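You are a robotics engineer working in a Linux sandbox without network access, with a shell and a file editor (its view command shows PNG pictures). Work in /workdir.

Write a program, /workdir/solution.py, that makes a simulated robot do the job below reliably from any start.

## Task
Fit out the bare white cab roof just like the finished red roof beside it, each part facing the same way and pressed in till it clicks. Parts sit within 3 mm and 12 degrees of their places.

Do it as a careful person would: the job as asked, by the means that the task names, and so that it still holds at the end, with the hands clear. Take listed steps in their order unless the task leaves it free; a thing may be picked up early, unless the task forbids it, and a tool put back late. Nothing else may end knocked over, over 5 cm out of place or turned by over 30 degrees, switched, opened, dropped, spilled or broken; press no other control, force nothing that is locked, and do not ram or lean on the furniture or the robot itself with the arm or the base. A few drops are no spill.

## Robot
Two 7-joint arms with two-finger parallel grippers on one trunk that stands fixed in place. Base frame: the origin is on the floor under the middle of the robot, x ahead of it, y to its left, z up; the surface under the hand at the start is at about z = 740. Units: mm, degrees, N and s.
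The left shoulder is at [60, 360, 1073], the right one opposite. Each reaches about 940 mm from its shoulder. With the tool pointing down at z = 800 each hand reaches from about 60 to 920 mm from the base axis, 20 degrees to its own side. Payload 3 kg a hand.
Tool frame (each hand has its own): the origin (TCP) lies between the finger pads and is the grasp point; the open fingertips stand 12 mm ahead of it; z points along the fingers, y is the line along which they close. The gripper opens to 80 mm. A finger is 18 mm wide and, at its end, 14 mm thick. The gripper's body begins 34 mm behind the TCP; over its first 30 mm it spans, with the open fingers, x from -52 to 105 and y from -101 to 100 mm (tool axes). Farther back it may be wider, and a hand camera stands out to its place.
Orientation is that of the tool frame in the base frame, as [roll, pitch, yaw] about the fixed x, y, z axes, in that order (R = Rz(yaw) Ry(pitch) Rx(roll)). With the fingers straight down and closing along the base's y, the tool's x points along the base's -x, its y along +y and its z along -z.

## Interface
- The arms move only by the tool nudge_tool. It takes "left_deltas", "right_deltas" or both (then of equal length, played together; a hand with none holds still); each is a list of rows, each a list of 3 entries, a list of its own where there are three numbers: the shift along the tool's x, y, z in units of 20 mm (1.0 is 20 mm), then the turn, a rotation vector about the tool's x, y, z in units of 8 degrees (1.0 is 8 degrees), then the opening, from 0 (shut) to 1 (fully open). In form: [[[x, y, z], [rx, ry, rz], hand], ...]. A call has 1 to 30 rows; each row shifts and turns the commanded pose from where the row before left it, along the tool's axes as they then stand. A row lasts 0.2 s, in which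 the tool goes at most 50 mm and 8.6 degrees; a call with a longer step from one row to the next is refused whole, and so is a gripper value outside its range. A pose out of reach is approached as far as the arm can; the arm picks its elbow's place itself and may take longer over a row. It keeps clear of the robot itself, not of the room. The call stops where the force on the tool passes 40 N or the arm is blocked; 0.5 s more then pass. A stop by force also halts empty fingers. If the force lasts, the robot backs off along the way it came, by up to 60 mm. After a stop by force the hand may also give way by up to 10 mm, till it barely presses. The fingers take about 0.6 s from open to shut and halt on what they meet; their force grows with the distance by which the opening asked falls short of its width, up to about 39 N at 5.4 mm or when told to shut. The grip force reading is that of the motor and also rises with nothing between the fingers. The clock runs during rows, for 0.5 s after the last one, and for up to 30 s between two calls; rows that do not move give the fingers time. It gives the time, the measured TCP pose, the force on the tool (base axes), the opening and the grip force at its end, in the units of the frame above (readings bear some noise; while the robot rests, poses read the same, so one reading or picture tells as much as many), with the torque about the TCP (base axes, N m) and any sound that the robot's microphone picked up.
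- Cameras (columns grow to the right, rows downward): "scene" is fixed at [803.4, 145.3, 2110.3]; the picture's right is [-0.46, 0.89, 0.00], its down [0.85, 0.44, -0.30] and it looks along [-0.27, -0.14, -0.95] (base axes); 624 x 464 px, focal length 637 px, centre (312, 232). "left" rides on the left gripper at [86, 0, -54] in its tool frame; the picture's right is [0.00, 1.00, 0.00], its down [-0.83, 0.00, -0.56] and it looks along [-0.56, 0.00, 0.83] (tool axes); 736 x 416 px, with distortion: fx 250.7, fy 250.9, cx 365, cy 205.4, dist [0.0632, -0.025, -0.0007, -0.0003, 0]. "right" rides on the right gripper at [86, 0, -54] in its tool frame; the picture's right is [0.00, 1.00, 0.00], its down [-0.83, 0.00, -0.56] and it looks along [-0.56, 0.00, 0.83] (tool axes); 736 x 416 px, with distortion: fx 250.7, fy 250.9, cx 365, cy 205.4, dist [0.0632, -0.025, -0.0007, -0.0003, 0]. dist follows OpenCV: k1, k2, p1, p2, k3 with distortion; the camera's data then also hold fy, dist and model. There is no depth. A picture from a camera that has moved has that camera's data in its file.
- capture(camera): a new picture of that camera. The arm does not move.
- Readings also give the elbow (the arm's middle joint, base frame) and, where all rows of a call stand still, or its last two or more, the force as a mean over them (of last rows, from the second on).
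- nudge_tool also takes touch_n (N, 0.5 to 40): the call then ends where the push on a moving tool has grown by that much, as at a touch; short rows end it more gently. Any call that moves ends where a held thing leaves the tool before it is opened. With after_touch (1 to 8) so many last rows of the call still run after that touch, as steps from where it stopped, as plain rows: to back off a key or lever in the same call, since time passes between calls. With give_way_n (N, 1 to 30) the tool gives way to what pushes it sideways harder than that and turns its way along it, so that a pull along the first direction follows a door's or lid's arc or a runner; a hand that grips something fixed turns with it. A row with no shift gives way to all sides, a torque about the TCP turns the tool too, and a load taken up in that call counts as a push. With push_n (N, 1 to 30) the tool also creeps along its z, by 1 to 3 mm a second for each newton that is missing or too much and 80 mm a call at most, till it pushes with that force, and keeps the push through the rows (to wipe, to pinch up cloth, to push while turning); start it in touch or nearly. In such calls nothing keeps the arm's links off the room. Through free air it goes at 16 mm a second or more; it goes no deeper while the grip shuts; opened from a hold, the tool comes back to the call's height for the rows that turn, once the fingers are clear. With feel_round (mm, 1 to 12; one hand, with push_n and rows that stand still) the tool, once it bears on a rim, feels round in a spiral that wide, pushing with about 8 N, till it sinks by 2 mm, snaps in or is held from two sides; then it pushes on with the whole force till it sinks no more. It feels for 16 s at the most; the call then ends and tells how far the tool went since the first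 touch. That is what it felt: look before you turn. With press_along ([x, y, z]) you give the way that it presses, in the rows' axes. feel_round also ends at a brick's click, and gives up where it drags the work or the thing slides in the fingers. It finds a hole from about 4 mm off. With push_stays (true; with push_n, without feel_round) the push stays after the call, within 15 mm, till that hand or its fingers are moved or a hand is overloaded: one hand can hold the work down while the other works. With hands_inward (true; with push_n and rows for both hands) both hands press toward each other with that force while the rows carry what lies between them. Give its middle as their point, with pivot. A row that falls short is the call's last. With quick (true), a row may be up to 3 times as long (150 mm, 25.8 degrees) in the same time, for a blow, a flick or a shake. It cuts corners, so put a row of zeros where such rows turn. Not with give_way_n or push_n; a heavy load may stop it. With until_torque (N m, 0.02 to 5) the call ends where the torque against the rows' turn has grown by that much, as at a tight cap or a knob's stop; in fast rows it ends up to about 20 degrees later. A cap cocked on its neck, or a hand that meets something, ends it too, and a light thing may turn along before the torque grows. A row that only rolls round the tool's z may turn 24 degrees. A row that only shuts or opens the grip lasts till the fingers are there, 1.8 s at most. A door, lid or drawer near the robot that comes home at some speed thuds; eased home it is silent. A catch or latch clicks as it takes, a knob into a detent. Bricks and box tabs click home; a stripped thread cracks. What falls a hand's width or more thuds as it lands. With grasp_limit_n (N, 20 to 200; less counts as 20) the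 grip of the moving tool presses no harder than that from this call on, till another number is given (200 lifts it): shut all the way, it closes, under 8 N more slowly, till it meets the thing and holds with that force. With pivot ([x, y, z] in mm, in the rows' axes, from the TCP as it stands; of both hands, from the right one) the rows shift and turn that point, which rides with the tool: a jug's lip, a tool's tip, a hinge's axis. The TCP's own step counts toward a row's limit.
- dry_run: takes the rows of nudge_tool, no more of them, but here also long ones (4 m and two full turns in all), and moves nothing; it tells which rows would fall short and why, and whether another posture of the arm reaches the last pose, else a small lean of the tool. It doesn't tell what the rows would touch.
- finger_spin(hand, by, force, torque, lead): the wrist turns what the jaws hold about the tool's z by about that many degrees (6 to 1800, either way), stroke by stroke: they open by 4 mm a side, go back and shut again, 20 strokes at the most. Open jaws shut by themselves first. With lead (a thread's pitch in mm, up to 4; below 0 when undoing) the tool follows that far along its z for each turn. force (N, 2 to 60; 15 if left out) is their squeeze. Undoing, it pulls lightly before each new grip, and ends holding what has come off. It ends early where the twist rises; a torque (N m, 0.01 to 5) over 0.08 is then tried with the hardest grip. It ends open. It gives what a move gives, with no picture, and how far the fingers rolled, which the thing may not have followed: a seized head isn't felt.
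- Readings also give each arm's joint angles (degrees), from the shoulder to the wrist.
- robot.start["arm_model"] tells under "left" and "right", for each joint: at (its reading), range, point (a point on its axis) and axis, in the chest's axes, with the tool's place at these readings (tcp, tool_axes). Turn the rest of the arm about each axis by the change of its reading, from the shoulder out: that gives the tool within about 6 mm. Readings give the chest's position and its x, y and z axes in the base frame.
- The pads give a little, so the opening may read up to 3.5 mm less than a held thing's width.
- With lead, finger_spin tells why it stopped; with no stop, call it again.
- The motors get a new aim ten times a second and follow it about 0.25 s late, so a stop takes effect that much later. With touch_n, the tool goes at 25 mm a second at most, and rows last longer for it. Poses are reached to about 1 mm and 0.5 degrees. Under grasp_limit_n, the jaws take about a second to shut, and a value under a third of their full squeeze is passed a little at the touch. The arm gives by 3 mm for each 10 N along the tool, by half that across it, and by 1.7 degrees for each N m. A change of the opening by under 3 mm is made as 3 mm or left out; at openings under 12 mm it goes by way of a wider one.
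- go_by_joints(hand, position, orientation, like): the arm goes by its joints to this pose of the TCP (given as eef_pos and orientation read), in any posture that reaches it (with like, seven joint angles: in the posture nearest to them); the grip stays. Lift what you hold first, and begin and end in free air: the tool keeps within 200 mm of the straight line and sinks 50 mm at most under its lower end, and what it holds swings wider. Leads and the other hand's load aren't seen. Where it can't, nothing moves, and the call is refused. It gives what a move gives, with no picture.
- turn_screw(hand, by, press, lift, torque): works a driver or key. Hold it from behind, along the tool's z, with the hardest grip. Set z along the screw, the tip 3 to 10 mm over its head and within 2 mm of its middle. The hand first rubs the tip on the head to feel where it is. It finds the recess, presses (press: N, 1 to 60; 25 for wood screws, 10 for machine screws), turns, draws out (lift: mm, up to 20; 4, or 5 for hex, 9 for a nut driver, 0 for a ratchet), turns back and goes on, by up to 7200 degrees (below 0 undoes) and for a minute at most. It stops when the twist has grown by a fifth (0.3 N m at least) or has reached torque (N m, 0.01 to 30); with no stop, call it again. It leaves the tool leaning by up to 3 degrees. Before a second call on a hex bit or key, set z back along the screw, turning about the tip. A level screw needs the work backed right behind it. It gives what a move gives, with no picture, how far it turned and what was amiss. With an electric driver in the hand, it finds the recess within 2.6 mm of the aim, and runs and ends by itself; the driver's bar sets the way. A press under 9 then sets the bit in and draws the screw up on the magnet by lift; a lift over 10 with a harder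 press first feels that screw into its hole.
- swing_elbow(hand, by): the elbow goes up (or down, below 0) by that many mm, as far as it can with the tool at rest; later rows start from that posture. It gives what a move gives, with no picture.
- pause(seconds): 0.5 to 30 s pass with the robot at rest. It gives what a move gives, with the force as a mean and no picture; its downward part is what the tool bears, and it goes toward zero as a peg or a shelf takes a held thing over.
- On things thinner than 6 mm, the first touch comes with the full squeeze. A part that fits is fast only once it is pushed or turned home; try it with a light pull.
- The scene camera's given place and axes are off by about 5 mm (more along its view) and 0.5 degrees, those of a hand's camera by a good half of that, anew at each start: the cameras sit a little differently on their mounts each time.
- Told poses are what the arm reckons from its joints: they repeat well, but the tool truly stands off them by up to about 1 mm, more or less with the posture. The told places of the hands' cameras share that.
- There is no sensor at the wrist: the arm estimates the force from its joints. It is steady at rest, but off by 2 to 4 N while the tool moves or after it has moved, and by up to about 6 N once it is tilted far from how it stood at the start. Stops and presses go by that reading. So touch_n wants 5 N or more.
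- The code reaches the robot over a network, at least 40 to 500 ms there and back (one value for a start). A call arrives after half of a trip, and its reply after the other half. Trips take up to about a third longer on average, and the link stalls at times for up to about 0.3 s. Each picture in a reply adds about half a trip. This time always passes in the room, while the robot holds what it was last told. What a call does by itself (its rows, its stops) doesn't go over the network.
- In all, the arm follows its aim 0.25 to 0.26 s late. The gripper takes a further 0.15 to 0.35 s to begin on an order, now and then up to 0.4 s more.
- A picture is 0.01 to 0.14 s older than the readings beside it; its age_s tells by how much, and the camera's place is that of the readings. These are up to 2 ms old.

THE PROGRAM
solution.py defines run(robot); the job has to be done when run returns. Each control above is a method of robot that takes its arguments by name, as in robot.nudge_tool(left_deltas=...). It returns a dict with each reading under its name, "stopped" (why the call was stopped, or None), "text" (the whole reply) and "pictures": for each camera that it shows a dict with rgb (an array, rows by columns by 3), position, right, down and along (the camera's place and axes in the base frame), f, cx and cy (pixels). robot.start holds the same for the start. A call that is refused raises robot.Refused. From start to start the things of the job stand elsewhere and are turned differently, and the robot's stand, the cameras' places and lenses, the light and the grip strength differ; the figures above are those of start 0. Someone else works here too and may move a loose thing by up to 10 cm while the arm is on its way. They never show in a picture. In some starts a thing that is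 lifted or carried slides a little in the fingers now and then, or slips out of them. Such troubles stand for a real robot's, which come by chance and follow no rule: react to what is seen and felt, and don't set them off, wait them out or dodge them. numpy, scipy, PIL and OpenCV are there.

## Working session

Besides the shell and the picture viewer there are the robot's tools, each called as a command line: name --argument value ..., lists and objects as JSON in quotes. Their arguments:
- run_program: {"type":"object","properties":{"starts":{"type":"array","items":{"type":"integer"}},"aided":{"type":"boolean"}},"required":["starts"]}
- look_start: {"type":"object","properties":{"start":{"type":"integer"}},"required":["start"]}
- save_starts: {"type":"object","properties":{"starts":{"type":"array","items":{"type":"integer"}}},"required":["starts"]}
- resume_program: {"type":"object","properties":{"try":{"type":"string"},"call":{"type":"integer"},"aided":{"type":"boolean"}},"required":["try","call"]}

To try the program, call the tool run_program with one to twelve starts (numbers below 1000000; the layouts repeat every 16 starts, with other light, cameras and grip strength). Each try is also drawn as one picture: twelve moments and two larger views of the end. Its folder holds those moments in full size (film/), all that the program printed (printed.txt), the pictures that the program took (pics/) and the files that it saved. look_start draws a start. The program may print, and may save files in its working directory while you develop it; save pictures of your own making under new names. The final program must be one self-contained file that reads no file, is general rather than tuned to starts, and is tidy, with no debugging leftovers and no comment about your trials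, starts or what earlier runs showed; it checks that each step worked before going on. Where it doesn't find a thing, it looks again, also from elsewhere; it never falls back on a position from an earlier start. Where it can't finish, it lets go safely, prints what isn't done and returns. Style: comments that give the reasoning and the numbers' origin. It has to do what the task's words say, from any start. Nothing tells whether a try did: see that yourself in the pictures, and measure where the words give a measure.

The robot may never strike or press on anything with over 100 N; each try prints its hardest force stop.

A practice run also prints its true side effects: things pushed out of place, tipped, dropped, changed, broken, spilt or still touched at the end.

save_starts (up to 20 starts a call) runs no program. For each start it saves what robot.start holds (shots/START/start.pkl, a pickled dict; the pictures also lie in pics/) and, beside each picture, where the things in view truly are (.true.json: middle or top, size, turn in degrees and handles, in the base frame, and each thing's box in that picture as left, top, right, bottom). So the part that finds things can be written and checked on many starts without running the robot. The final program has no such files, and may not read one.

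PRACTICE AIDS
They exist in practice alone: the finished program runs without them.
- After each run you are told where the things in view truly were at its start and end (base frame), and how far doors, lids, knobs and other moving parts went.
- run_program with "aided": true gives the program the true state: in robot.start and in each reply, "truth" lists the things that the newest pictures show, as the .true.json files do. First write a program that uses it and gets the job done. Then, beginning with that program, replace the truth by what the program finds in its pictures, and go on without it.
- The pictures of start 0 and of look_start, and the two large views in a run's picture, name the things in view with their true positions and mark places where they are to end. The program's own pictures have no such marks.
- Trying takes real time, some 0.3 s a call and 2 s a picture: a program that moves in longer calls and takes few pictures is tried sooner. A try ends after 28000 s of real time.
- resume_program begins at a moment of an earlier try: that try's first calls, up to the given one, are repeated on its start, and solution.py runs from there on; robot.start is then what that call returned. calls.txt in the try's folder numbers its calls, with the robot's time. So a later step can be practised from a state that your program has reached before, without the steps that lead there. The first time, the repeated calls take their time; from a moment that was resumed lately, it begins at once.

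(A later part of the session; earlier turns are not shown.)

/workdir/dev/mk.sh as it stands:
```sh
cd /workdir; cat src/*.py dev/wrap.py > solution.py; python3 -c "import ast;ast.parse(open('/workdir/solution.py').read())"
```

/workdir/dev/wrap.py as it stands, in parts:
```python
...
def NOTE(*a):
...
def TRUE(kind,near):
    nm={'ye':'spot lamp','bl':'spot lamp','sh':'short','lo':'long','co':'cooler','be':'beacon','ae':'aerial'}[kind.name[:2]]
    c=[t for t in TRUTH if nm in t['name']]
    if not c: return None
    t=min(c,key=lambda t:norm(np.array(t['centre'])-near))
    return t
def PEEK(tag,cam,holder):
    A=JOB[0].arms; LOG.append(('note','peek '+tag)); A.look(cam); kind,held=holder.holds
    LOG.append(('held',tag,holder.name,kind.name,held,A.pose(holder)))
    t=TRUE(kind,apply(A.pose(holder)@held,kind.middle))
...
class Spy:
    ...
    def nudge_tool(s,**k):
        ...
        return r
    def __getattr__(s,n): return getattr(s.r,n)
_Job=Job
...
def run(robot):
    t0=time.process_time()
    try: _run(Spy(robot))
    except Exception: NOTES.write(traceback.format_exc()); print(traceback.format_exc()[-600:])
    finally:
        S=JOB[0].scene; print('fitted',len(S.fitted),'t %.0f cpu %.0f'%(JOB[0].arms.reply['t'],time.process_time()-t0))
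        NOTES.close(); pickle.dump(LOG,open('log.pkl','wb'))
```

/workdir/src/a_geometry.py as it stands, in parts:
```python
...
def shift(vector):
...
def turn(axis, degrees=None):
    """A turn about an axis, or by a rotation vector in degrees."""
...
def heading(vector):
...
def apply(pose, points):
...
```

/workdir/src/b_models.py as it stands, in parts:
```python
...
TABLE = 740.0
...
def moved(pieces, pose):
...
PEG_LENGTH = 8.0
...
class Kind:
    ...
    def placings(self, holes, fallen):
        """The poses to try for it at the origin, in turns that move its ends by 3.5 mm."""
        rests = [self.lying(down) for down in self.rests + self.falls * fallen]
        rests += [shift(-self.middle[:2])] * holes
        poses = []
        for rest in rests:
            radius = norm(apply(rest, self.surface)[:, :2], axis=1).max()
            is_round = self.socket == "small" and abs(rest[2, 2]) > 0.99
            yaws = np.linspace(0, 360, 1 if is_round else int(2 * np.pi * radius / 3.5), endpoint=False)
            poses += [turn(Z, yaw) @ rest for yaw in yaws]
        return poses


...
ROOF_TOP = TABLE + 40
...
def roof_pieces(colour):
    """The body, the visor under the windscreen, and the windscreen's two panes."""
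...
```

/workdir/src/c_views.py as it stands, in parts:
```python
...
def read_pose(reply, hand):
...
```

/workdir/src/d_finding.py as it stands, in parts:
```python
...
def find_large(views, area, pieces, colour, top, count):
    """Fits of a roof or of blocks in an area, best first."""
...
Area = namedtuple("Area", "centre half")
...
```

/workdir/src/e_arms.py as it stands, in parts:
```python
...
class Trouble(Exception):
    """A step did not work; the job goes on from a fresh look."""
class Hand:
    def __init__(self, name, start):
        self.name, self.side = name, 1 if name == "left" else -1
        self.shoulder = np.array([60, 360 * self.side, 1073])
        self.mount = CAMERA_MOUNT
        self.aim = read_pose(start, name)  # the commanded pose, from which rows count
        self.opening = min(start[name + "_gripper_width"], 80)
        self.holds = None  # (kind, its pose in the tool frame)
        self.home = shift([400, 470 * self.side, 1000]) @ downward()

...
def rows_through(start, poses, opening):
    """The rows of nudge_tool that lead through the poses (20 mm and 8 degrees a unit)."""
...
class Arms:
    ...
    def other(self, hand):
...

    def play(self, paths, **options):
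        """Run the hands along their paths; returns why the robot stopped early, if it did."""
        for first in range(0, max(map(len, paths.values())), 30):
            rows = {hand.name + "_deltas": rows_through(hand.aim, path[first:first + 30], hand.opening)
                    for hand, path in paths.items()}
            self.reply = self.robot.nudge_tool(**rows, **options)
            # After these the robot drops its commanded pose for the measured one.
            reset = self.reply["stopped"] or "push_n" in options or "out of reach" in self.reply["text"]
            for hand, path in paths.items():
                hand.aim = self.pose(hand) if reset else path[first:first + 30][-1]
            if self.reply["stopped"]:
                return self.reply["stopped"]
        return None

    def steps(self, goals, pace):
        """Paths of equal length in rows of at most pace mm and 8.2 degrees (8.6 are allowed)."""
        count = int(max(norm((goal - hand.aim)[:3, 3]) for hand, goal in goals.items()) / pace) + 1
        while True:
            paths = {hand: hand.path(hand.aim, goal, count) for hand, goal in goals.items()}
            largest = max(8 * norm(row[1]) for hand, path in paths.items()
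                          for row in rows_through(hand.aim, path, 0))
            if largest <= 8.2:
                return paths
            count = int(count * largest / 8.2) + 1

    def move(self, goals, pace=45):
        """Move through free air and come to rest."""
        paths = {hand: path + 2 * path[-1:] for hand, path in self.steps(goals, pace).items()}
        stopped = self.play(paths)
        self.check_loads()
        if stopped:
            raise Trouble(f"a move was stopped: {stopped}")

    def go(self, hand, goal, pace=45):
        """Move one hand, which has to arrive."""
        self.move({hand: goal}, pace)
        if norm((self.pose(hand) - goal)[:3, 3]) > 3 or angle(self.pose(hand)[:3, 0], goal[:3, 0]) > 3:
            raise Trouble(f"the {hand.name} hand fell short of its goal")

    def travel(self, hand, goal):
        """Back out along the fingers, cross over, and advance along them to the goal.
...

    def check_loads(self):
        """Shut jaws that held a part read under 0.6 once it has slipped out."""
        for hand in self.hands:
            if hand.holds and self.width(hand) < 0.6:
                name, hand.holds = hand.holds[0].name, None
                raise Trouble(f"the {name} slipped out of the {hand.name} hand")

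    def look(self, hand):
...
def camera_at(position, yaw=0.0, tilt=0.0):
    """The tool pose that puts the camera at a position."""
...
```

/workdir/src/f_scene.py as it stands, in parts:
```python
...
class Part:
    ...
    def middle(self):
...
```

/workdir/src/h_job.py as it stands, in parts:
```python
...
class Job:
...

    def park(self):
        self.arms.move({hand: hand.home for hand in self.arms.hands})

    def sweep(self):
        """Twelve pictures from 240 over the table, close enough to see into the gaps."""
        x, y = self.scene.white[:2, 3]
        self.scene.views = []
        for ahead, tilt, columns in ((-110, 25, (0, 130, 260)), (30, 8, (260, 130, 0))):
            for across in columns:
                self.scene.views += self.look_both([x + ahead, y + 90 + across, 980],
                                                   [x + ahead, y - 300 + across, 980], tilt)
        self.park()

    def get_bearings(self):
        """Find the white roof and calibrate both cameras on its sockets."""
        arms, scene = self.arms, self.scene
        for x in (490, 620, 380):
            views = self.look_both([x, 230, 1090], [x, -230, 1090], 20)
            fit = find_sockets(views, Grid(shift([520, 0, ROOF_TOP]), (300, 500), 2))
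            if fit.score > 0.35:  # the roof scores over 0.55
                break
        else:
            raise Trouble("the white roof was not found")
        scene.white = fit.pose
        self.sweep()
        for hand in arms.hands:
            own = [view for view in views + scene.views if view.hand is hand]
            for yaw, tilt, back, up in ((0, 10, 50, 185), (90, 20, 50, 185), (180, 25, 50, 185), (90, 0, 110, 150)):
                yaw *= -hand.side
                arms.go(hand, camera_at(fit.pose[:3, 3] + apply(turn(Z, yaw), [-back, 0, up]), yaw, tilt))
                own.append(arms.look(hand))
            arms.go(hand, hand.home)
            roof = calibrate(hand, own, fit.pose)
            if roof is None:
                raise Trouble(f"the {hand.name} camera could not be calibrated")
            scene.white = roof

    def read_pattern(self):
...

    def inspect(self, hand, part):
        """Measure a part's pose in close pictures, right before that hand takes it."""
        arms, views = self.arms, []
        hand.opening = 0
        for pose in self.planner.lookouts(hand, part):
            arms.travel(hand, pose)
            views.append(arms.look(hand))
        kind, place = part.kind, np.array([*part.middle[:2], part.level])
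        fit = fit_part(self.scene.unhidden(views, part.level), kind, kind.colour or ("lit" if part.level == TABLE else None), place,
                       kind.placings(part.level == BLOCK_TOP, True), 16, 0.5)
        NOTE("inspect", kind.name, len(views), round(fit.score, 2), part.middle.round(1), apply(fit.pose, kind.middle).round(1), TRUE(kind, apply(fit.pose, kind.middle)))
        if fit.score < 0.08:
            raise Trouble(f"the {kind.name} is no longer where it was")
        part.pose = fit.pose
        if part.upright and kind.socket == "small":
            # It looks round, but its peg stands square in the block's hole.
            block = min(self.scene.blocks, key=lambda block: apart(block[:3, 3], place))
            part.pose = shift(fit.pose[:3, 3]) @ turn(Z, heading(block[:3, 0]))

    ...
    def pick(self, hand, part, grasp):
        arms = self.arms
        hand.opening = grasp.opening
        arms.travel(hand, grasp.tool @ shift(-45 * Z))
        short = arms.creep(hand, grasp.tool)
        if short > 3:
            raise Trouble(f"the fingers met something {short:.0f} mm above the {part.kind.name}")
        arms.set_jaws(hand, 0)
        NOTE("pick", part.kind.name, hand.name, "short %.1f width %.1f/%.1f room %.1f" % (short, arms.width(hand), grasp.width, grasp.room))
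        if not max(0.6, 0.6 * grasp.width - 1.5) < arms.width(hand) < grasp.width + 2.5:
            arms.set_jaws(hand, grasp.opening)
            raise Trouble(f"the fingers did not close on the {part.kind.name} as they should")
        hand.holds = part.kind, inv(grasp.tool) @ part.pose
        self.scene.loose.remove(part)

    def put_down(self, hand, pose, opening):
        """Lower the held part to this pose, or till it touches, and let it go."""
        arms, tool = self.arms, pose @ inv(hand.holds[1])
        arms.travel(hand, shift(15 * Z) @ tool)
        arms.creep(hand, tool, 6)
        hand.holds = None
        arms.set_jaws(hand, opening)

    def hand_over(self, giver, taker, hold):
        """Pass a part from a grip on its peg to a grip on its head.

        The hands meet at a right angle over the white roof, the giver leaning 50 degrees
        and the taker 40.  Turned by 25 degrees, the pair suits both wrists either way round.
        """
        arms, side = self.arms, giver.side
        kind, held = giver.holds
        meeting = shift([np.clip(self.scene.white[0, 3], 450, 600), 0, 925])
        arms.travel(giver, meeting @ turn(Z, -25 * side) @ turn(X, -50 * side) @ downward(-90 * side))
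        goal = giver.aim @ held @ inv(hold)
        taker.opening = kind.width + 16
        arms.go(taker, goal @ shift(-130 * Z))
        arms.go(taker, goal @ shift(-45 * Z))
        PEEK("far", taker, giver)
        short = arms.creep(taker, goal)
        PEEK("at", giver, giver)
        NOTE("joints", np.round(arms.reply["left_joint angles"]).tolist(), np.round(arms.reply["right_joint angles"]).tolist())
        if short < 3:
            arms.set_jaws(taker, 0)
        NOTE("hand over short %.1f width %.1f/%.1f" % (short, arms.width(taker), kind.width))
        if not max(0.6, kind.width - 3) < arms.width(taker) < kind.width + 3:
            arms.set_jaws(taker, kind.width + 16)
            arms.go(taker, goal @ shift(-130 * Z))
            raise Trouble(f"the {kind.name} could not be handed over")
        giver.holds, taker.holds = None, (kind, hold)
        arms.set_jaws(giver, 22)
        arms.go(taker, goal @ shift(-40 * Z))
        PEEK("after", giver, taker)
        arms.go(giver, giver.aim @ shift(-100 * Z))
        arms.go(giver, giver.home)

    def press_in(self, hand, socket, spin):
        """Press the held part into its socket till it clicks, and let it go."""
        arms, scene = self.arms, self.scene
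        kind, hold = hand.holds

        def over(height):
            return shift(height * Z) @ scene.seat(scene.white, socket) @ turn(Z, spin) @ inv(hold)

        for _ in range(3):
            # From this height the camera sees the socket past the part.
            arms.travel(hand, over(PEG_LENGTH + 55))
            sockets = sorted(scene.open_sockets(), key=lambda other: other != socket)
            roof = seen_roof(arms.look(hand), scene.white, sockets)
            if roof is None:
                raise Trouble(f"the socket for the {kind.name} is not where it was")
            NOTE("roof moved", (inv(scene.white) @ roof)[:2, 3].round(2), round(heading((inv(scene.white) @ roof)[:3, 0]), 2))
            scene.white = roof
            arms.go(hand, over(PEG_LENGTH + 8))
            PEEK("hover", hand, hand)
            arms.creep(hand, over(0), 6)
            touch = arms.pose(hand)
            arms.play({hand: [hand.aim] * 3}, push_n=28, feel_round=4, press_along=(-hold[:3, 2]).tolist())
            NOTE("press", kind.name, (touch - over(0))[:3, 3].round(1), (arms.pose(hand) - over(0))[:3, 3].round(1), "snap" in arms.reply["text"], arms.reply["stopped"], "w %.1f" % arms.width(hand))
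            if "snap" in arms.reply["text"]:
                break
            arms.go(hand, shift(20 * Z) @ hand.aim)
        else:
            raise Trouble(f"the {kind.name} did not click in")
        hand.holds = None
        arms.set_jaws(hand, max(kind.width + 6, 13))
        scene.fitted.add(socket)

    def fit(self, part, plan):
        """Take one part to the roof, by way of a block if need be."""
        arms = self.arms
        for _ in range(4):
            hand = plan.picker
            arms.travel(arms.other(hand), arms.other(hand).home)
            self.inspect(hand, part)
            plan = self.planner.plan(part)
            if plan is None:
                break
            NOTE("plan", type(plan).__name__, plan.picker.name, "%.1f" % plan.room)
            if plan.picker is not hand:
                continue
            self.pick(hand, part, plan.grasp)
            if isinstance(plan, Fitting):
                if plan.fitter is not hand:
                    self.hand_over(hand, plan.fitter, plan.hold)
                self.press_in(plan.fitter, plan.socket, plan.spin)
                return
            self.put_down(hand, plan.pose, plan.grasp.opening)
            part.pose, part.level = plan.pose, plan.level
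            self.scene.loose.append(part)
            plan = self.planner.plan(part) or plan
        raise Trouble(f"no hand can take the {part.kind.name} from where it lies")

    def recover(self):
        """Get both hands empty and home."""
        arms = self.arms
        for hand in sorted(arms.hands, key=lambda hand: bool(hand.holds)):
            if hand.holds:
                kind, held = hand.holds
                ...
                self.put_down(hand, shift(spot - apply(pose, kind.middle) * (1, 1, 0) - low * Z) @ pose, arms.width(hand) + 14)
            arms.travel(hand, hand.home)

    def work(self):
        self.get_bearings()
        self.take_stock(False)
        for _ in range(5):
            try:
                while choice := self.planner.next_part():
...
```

```bash
cd /workdir; python3 - <<'EOF'
p='/workdir/src/e_arms.py'; s=open(p).read()
s=s.replace("        self.aim = read_pose(start, name)  # the commanded pose, from which rows count\n","")
s=s.replace("shift([400, 470 * self.side, 1000])","shift([450, 470 * self.side, 1000])")
a=s.index("    def play("); b=s.index("    def check_loads")
s=s[:a]+'''    def play(self, paths, **options):
        """Run the hands along their paths; returns why the robot stopped early, if it did."""
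        rows = {hand.name + "_deltas": rows_through(self.pose(hand), path, hand.opening)
                for hand, path in paths.items()}
        for first in range(0, max(map(len, rows.values())), 30):
            self.reply = self.robot.nudge_tool(**{name: each[first:first + 30] for name, each in rows.items()},
                                               **options)
            if self.reply["stopped"]:
                break
        self.check_loads()
        return self.reply["stopped"]

    def steps(self, goals, pace):
        """Paths of equal length in rows of at most pace mm and 8.2 degrees (8.6 are allowed)."""
        count = int(max(norm((goal - self.pose(hand))[:3, 3]) for hand, goal in goals.items()) / pace) + 1
        while True:
            paths = {hand: hand.path(self.pose(hand), goal, count) for hand, goal in goals.items()}
            largest = max(8 * norm(row[1]) for hand, path in paths.items()
                          for row in rows_through(self.pose(hand), path, 0))
            if largest <= 8.2:
                return paths
            count = int(count * largest / 8.2) + 1

    def move(self, goals):
        """Move through free air and come to rest."""
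        if stopped := self.play({hand: path + path[-1:] for hand, path in self.steps(goals, 45).items()}):
            raise Trouble(f"a move was stopped: {stopped}")

    def go(self, hand, goal, tolerance=8.0):
        """Move one hand till it is within so many mm, and half as many degrees, of its goal.

        Rows count along the tool's own axes, so a long move ends a few mm off.
        """
        def miss():
            error = inv(self.pose(hand)) @ goal
            return max(norm(error[:3, 3]), 2 * np.degrees(Rotation.from_matrix(error[:3, :3]).magnitude()))

        for _ in range(3):
            if miss() > tolerance:
                self.move({hand: goal})
        if miss() > tolerance + 2:
            raise Trouble(f"the {hand.name} hand fell short of its goal")

    def travel(self, hand, goal, tolerance=8.0):
        """Back out along the fingers, cross over, and advance along them to the goal.

        The crossing clears the aerial on a roof, 118 over the table, by 25 mm.
        """
        kind, held = hand.holds or (None, None)
        height = TABLE + 143 + max(12, apply(held, kind.surface)[:, 2].max() if kind else 0)
        for pose in (self.pose(hand), goal):
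            if pose[2, 3] < height:
                self.go(hand, pose @ shift((height - pose[2, 3]) / pose[2, 2] * Z))
        self.go(hand, goal, tolerance)

    def go_home(self, hand):
        """Get out of the other hand's way, and raise an elbow that has drifted aside."""
        self.travel(hand, hand.home)
        if abs(self.reply[hand.name + "_joint angles"][2]) > 30:
            self.reply = self.robot.go_by_joints(hand=hand.name, position=hand.home[:3, 3].tolist(),
                                                 orientation=[180, 0, 180], like=[0, -20, 0, 150, 0, 50, 0])

    def creep(self, hand, goal, force=7):
        """Move slowly till a touch; returns how far short of the goal that left the hand."""
        stopped = self.play(self.steps({hand: goal}, 4), touch_n=force)
        return norm((self.pose(hand) - goal)[:3, 3]) if stopped else 0.0

    def set_jaws(self, hand, opening):
        hand.opening = opening
        self.play({hand: [self.pose(hand)] * 2})

'''+s[b:]
open(p,'w').write(s)
p='/workdir/src/b_models.py'; s=open(p).read()
s=s.replace("rests += [shift(-self.middle[:2])] * holes","rests += [shift(-self.middle[:2])] if holes else []").replace("self.rests + self.falls * fallen]","self.rests + (self.falls if fallen else [])]")
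open(p,'w').write(s)
p='/workdir/src/h_job.py'; s=open(p).read()
s=s.replace('''    def park(self):
        self.arms.move({hand: hand.home for hand in self.arms.hands})

''','').replace('''        self.park()
''','''        self.arms.move({hand: hand.home for hand in self.arms.hands})
''')
s=s.replace("arms.go(hand, hand.home)","arms.go_home(hand)").replace("arms.go(giver, giver.home)","arms.go_home(giver)").replace("arms.travel(arms.other(hand), arms.other(hand).home)","arms.go_home(arms.other(hand))").replace("arms.travel(hand, hand.home)","arms.go_home(hand)")
s=s.replace("arms.travel(hand, grasp.tool @ shift(-45 * Z))","arms.travel(hand, grasp.tool @ shift(-45 * Z), 0.8)")
s=s.replace("arms.travel(hand, shift(15 * Z) @ tool)","arms.travel(hand, shift(20 * Z) @ tool, 2)")
s=s.replace('''the giver leaning 50 degrees
        and the taker 40.  Turned by 25 degrees, the pair suits both wrists either way round.''','''the giver leaning 65 degrees
        and the taker 25: by the arm model that leaves every joint 15 degrees to spare.''')
s=s.replace("450, 600), 0, 925])","500, 620), 0, 950])").replace("meeting @ turn(Z, -25 * side) @ turn(X, -50 * side) @","meeting @ turn(X, -65 * side) @")
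s=s.replace("goal = giver.aim @ held","goal = arms.pose(giver) @ held").replace("arms.go(taker, goal @ shift(-45 * Z))","arms.go(taker, goal @ shift(-35 * Z), 0.8)").replace("giver.aim @ shift(-100","arms.pose(giver) @ shift(-100")
s=s.replace("arms.go(hand, over(PEG_LENGTH + 8))","arms.go(hand, over(PEG_LENGTH + 8), 0.8)").replace("[hand.aim] * 3","[touch] * 3").replace("shift(20 * Z) @ hand.aim","shift(20 * Z) @ arms.pose(hand)")
s=s.replace('''            if roof is None:
                raise Trouble(f"the socket for the {kind.name} is not where it was")
''','''            if roof is None:
                self.follow_roof(hand)
                continue
''').replace('''        for _ in range(3):
            # From this''','''        for _ in range(4):
            # From this''')
s=s.replace('''    def inspect(self''','''    def follow_roof(self, hand):
        """Find the white roof again after it has been moved."""
        arms, scene, views = self.arms, self.scene, []
        for ahead, across, tilt in ((-110, -60, 25), (-110, 60, 25), (-10, 0, 10)):
            arms.travel(hand, camera_at(scene.white[:3, 3] + (ahead, across, 240), 0, tilt))
            views.append(arms.look(hand))
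        fit = find_large(views, Area(scene.white[:2, 3], 240), roof_pieces("light"), "light", ROOF_TOP, 1)[0]
        NOTE("follow roof", round(fit.score, 2), fit.pose[:2, 3], heading(fit.pose[:3, 0]), [t for t in TRUTH if t["name"].startswith("bare")])
        if fit.score < 0.1:
            raise Trouble("the white roof was lost from sight")
        scene.white = fit.pose

    def inspect(self''')
s=s.replace("for _ in range(5):\n            try","for _ in range(8):\n            try")
open(p,'w').write(s)
p='/workdir/dev/wrap.py'; s=open(p).read()
s=s.replace("    return t\ndef PEEK","    return t\ndef TRUEC(kind,near):\n    t=TRUE(kind,near); return t and (np.array(t['centre'])-near).round(1)\ndef PEEK")
s=s.replace("    def __getattr__","    def go_by_joints(s,**k):\n        q=JOB[0].arms.reply[k['hand']+'_joint angles']; r=s.r.go_by_joints(**k); NOTE('by joints',np.round(q).tolist(),np.round(r[k['hand']+'_joint angles']).tolist(),r['stopped']); return r\n    def __getattr__")
s=s.replace("print(traceback.format_exc()[-600:])","print(traceback.format_exc()[-200:])")
open(p,'w').write(s)
p='/workdir/src/h_job.py'; s=open(p).read()
s=s.replace("part.middle.round(1), apply(fit.pose, kind.middle).round(1), TRUE(kind,","part.middle.round(), (apply(fit.pose, kind.middle)-part.middle).round(1), 'err', TRUEC(kind,").replace("arms.reply[\"stopped\"], \"w %.1f\"","(arms.reply[\"stopped\"] or '')[29:60], \"w %.1f\"")
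open(p,'w').write(s)
EOF
bash dev/mk.sh
```

```text
(no output)
```

run_program --starts '[0,3,9,12]' --aided true

```text
start 0: the program ran to its end; ended at 1536 s after 702 calls; force stops 0; side effects: none; picture: runs/011_start0/film.png
truly, at the start (base frame, mm): bare cab roof middle [556.0, -79.0, 760.0], turned -87.0 degrees; spot lamp middle [436.0, 49.0, 746.0], turned -29.0 degrees; spot lamp middle [432.0, -131.0, 746.0], turned 163.0 degrees; spot lamp middle [446.0, 101.0, 746.0], turned -154.0 degrees; spot lamp middle [497.0, 46.0, 746.0], turned -103.0 degrees; long air horn middle [630.0, -315.0, 747.0], turned 84.0 degrees; short air horn middle [426.0, -177.0, 747.0], turned -51.0 degrees; beacon middle [584.0, 93.0, 765.0], turned -168.0 degrees; beacon middle [627.0, 163.0, 748.0], turned 95.0 degrees; roof cooler middle [640.0, -213.0, 751.0], turned 69.0 degrees; aerial middle [577.0, -261.0, 793.0], turned -89.0 degrees; lamp block middle [545.0, 108.0, 749.0], turned -90.0 degrees; horn block middle [536.0, -234.0, 749.0], turned -89.0 degrees; finished cab roof middle [553.0, 288.0, 799.0], turned -86.0 degrees; loading ramp middle [720.0, 227.0, 746.0], turned -90.0 degrees; spare floor panel middle [745.0, 0.0, 744.0], turned -90.0 degrees
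truly, at the end (base frame, mm): bare cab roof middle [570.0, -55.0, 760.0], turned -81.0 degrees; spot lamp middle [544.0, -110.0, 787.0], turned -81.0 degrees; spot lamp middle [533.0, -43.0, 787.0], turned -81.0 degrees; spot lamp middle [539.0, -77.0, 787.0], turned -81.0 degrees; spot lamp middle [528.0, -10.0, 787.0], turned -80.0 degrees; long air horn middle [582.0, 106.0, 766.0], turned -44.0 degrees; short air horn middle [602.0, -101.0, 785.0], turned -81.0 degrees; beacon middle [629.0, 24.0, 787.0], turned -68.0 degrees; beacon middle [651.0, -110.0, 787.0], turned -156.0 degrees; roof cooler middle [591.0, -51.0, 784.0], turned 99.0 degrees; aerial middle [577.0, -261.0, 793.0], turned -89.0 degrees; finished cab roof middle [553.0, 288.0, 799.0], turned -86.0 degrees; horn block middle [536.0, -234.0, 749.0], turned -89.0 degrees; model skip middle [730.0, -445.0, 763.0], turned 0.0 degrees; spare wheel middle [720.0, -695.0, 751.0], turned -90.0 degrees; model timber middle [785.0, -588.0, 747.0], turned -85.0 degrees
a move was stopped: stopped in row 4 (left hand): the held thing left the tool; the commanded pose is now the measured one
the long horn did not click in
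the long horn is no longer where it was
the long horn is no longer where it was
the long horn is no longer where it was
the long horn is no longer where it was
the long horn is no longer where it was
the long horn is no longer where it was
fitted 8 t 1535 cpu 270

start 3: the program ran to its end; ended at 1027 s after 507 calls; force stops 0; side effects: none; picture: runs/011_start3/film.png
truly, at the start (base frame, mm): bare cab roof middle [458.0, -13.0, 760.0], turned -89.0 degrees; spot lamp middle [301.0, 30.0, 746.0], turned 52.0 degrees; spot lamp middle [315.0, 251.0, 746.0], turned 94.0 degrees; spot lamp middle [344.0, -91.0, 746.0], turned 171.0 degrees; spot lamp middle [355.0, 103.0, 746.0], turned 128.0 degrees; long air horn middle [560.0, -259.0, 747.0], turned 68.0 degrees; short air horn middle [461.0, -265.0, 747.0], turned -168.0 degrees; beacon middle [550.0, 172.0, 748.0], turned -47.0 degrees; beacon middle [310.0, 106.0, 748.0], turned 174.0 degrees; roof cooler middle [363.0, -276.0, 751.0], turned -154.0 degrees; aerial middle [479.0, -201.0, 793.0], turned -94.0 degrees; loading ramp middle [620.0, 277.0, 746.0], turned -90.0 degrees; finished cab roof middle [444.0, 343.0, 799.0], turned -92.0 degrees; yellow duster middle [722.0, -244.0, 740.0], its own corners [[623.0, -140.0, 741.0], [617.0, -338.0, 741.0], [816.0, -344.0, 742.0], [822.0, -147.0, 741.0]], 100% lying open; stray screw middle [564.0, 143.0, 742.0], turned -111.0 degrees; model skip middle [630.0, -395.0, 763.0], turned 0.0 degrees
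truly, at the end (base frame, mm): bare cab roof middle [456.0, -13.0, 760.0], turned -89.0 degrees; spot lamp middle [422.0, -64.0, 787.0], turned -89.0 degrees; spot lamp middle [315.0, 251.0, 746.0], turned 94.0 degrees; spot lamp middle [421.0, 4.0, 787.0], turned -90.0 degrees; spot lamp middle [421.0, 38.0, 787.0], turned -89.0 degrees; long air horn middle [560.0, -259.0, 747.0], turned 68.0 degrees; short air horn middle [461.0, -265.0, 747.0], turned -168.0 degrees; beacon middle [526.0, 56.0, 787.0], turned 165.0 degrees; beacon middle [528.0, -80.0, 787.0], turned -164.0 degrees; roof cooler middle [363.0, -276.0, 751.0], turned -154.0 degrees; aerial middle [480.0, -201.0, 793.0], turned -95.0 degrees; finished cab roof middle [444.0, 343.0, 799.0], turned -92.0 degrees; model skip middle [630.0, -395.0, 763.0], turned 0.0 degrees; spare wheel middle [620.0, -645.0, 751.0], turned -90.0 degrees; model timber middle [685.0, -538.0, 747.0], turned -85.0 degrees; model timber middle [710.0, -475.0, 747.0], turned -104.0 degrees
the fingers did not close on the yellow lamp as they should
the fingers met something 47 mm above the short horn
the fingers met something 46 mm above the short horn
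the fingers met something 47 mm above the short horn
the fingers met something 47 mm above the short horn
the fingers met something 47 mm above the short horn
the fingers met something 46 mm above the short horn
the fingers met something 46 mm above the short horn
fitted 5 t 1027 cpu 288

start 9: the program ran to its end; ended at 1242 s after 666 calls; force stops 0; side effects: floor panel was pushed out of place; cr cooler is still touched; picture: runs/011_start9/film.png
truly, at the start (base frame, mm): bare cab roof middle [648.0, 90.0, 760.0], turned -90.0 degrees; spot lamp middle [757.0, 159.0, 746.0], turned -64.0 degrees; spot lamp middle [729.0, 274.0, 746.0], turned -178.0 degrees; spot lamp middle [757.0, 101.0, 746.0], turned -1.0 degrees; spot lamp middle [558.0, 220.0, 746.0], turned -165.0 degrees; long air horn middle [685.0, -171.0, 747.0], turned -176.0 degrees; short air horn middle [520.0, 14.0, 747.0], turned 41.0 degrees; beacon middle [526.0, 94.0, 748.0], turned 157.0 degrees; beacon middle [743.0, 210.0, 748.0], turned -83.0 degrees; roof cooler middle [614.0, -188.0, 751.0], turned 49.0 degrees; aerial middle [720.0, -95.0, 793.0], turned -80.0 degrees; horn block middle [676.0, -73.0, 749.0], turned -80.0 degrees; lamp block middle [634.0, 260.0, 749.0], turned -92.0 degrees; finished cab roof middle [640.0, 436.0, 799.0], turned -93.0 degrees; loading ramp middle [820.0, 377.0, 746.0], turned -90.0 degrees; model skip middle [830.0, -295.0, 763.0], turned 0.0 degrees
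truly, at the end (base frame, mm): bare cab roof middle [646.0, 88.0, 760.0], turned -92.0 degrees; spot lamp middle [610.0, 38.0, 787.0], turned -92.0 degrees; spot lamp middle [611.0, 72.0, 787.0], turned -92.0 degrees; spot lamp middle [612.0, 106.0, 787.0], turned -92.0 degrees; spot lamp middle [613.0, 140.0, 787.0], turned -92.0 degrees; long air horn middle [659.0, 109.0, 786.0], turned 86.0 degrees; short air horn middle [668.0, 36.0, 785.0], turned -92.0 degrees; beacon middle [715.0, 18.0, 787.0], turned -165.0 degrees; beacon middle [719.0, 154.0, 787.0], turned 13.0 degrees; roof cooler middle [612.0, 135.0, 925.0], turned -88.0 degrees; aerial middle [720.0, -95.0, 793.0], turned -80.0 degrees; lamp block middle [634.0, 260.0, 749.0], turned -92.0 degrees; stray screw middle [780.0, 55.0, 742.0], turned -35.0 degrees; stray screw middle [764.0, 243.0, 742.0], turned -111.0 degrees; horn block middle [676.0, -73.0, 749.0], turned -80.0 degrees; finished cab roof middle [640.0, 436.0, 799.0], turned -93.0 degrees
the long horn slipped out of the left hand
the fingers did not close on the long horn as they should
the fingers did not close on the long horn as they should
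the fingers did not close on the long horn as they should
the fingers did not close on the long horn as they should
the right hand fell short of its goal
^^^^^^^^^^^^^^^^^^^^^^^^^^^^^^^^^^^^^
  File "solution.py", line 839, in go
    raise Trouble(f"the {hand.name} hand fell short of its goal")
<run_path>.Trouble: the right hand fell short of its goal

fitted 7 t 1242 cpu 252

start 12: the program ran to its end; ended at 1094 s after 605 calls; force stops 0; side effects: cr horn0 is still touched; picture: runs/011_start12/film.png
truly, at the start (base frame, mm): bare cab roof middle [663.0, 39.0, 760.0], turned -89.0 degrees; spot lamp middle [757.0, 240.0, 746.0], turned -162.0 degrees; spot lamp middle [552.0, -172.0, 746.0], turned 150.0 degrees; spot lamp middle [739.0, 172.0, 746.0], turned 58.0 degrees; spot lamp middle [543.0, 127.0, 746.0], turned -81.0 degrees; long air horn middle [609.0, -234.0, 747.0], turned -75.0 degrees; short air horn middle [729.0, -127.0, 761.0], turned -12.0 degrees; beacon middle [508.0, 3.0, 748.0], turned 151.0 degrees; beacon middle [678.0, 259.0, 748.0], turned -171.0 degrees; roof cooler middle [681.0, -286.0, 751.0], turned 126.0 degrees; aerial middle [718.0, -169.0, 793.0], turned -102.0 degrees; finished cab roof middle [649.0, 372.0, 799.0], turned -98.0 degrees; lamp block middle [629.0, 207.0, 749.0], turned -98.0 degrees; horn block middle [685.0, -133.0, 749.0], turned -102.0 degrees; loading ramp middle [820.0, 327.0, 746.0], turned -90.0 degrees; stray screw middle [782.0, -407.0, 742.0], turned -106.0 degrees
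truly, at the end (base frame, mm): bare cab roof middle [659.0, 35.0, 760.0], turned -88.0 degrees; spot lamp middle [623.0, 85.0, 787.0], turned -88.0 degrees; spot lamp middle [624.0, 51.0, 787.0], turned -87.0 degrees; spot lamp middle [626.0, 17.0, 787.0], turned -88.0 degrees; spot lamp middle [627.0, -17.0, 787.0], turned -87.0 degrees; long air horn middle [711.0, -85.0, 900.0], turned -125.0 degrees; short air horn middle [685.0, -15.0, 785.0], turned -88.0 degrees; beacon middle [728.0, 106.0, 787.0], turned 107.0 degrees; beacon middle [733.0, -30.0, 787.0], turned 169.0 degrees; roof cooler middle [680.0, 36.0, 784.0], turned 92.0 degrees; aerial middle [718.0, -169.0, 793.0], turned -102.0 degrees; horn block middle [685.0, -133.0, 749.0], turned -102.0 degrees; paint brush middle [914.0, -59.0, 745.0], turned 5.0 degrees; yellow duster middle [923.0, -194.0, 740.0], its own corners [[823.0, -90.0, 741.0], [817.0, -288.0, 741.0], [1016.0, -294.0, 742.0], [1022.0, -97.0, 741.0]], 100% lying open; spare floor panel middle [845.0, 100.0, 744.0], turned -90.0 degrees; paint stirrer middle [941.0, -16.0, 744.0], turned -10.0 degrees
the long horn did not click in
the long horn is no longer where it was
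the long horn did not click in
^^^^^^^^^^^^^^^^^^^^^^^^^^^^^^^^^^^^^^
  File "solution.py", line 839, in go
    raise Trouble(f"the {hand.name} hand fell short of its goal")
<run_path>.Trouble: the left hand fell short of its goal

fitted 8 t 1094 cpu 185
```

```bash
cd /workdir; ls; ls runs; wc -l src/*.py dev/wrap.py
```

```text
dev
pics
runs
shots
solution.py
src
start0
v
002_start0
003_start0
004_start1
004_start2
004_start4
005_start0
006_start0
007_start0
007_start1
007_start2
007_start3
007_start4
007_start5
007_start6
007_start7
008_start10
008_start11
008_start12
008_start13
008_start14
008_start15
008_start8
008_start9
009_start0
009_start1
009_start2
009_start3
010_start0
010_start12
010_start3
010_start9
011_start0
011_start12
011_start3
011_start9
   84 src/a_geometry.py
  207 src/b_models.py
  284 src/c_views.py
  153 src/d_finding.py
  157 src/e_arms.py
  138 src/f_scene.py
  193 src/g_plans.py
  261 src/h_job.py
   50 dev/wrap.py
 1527 total
```

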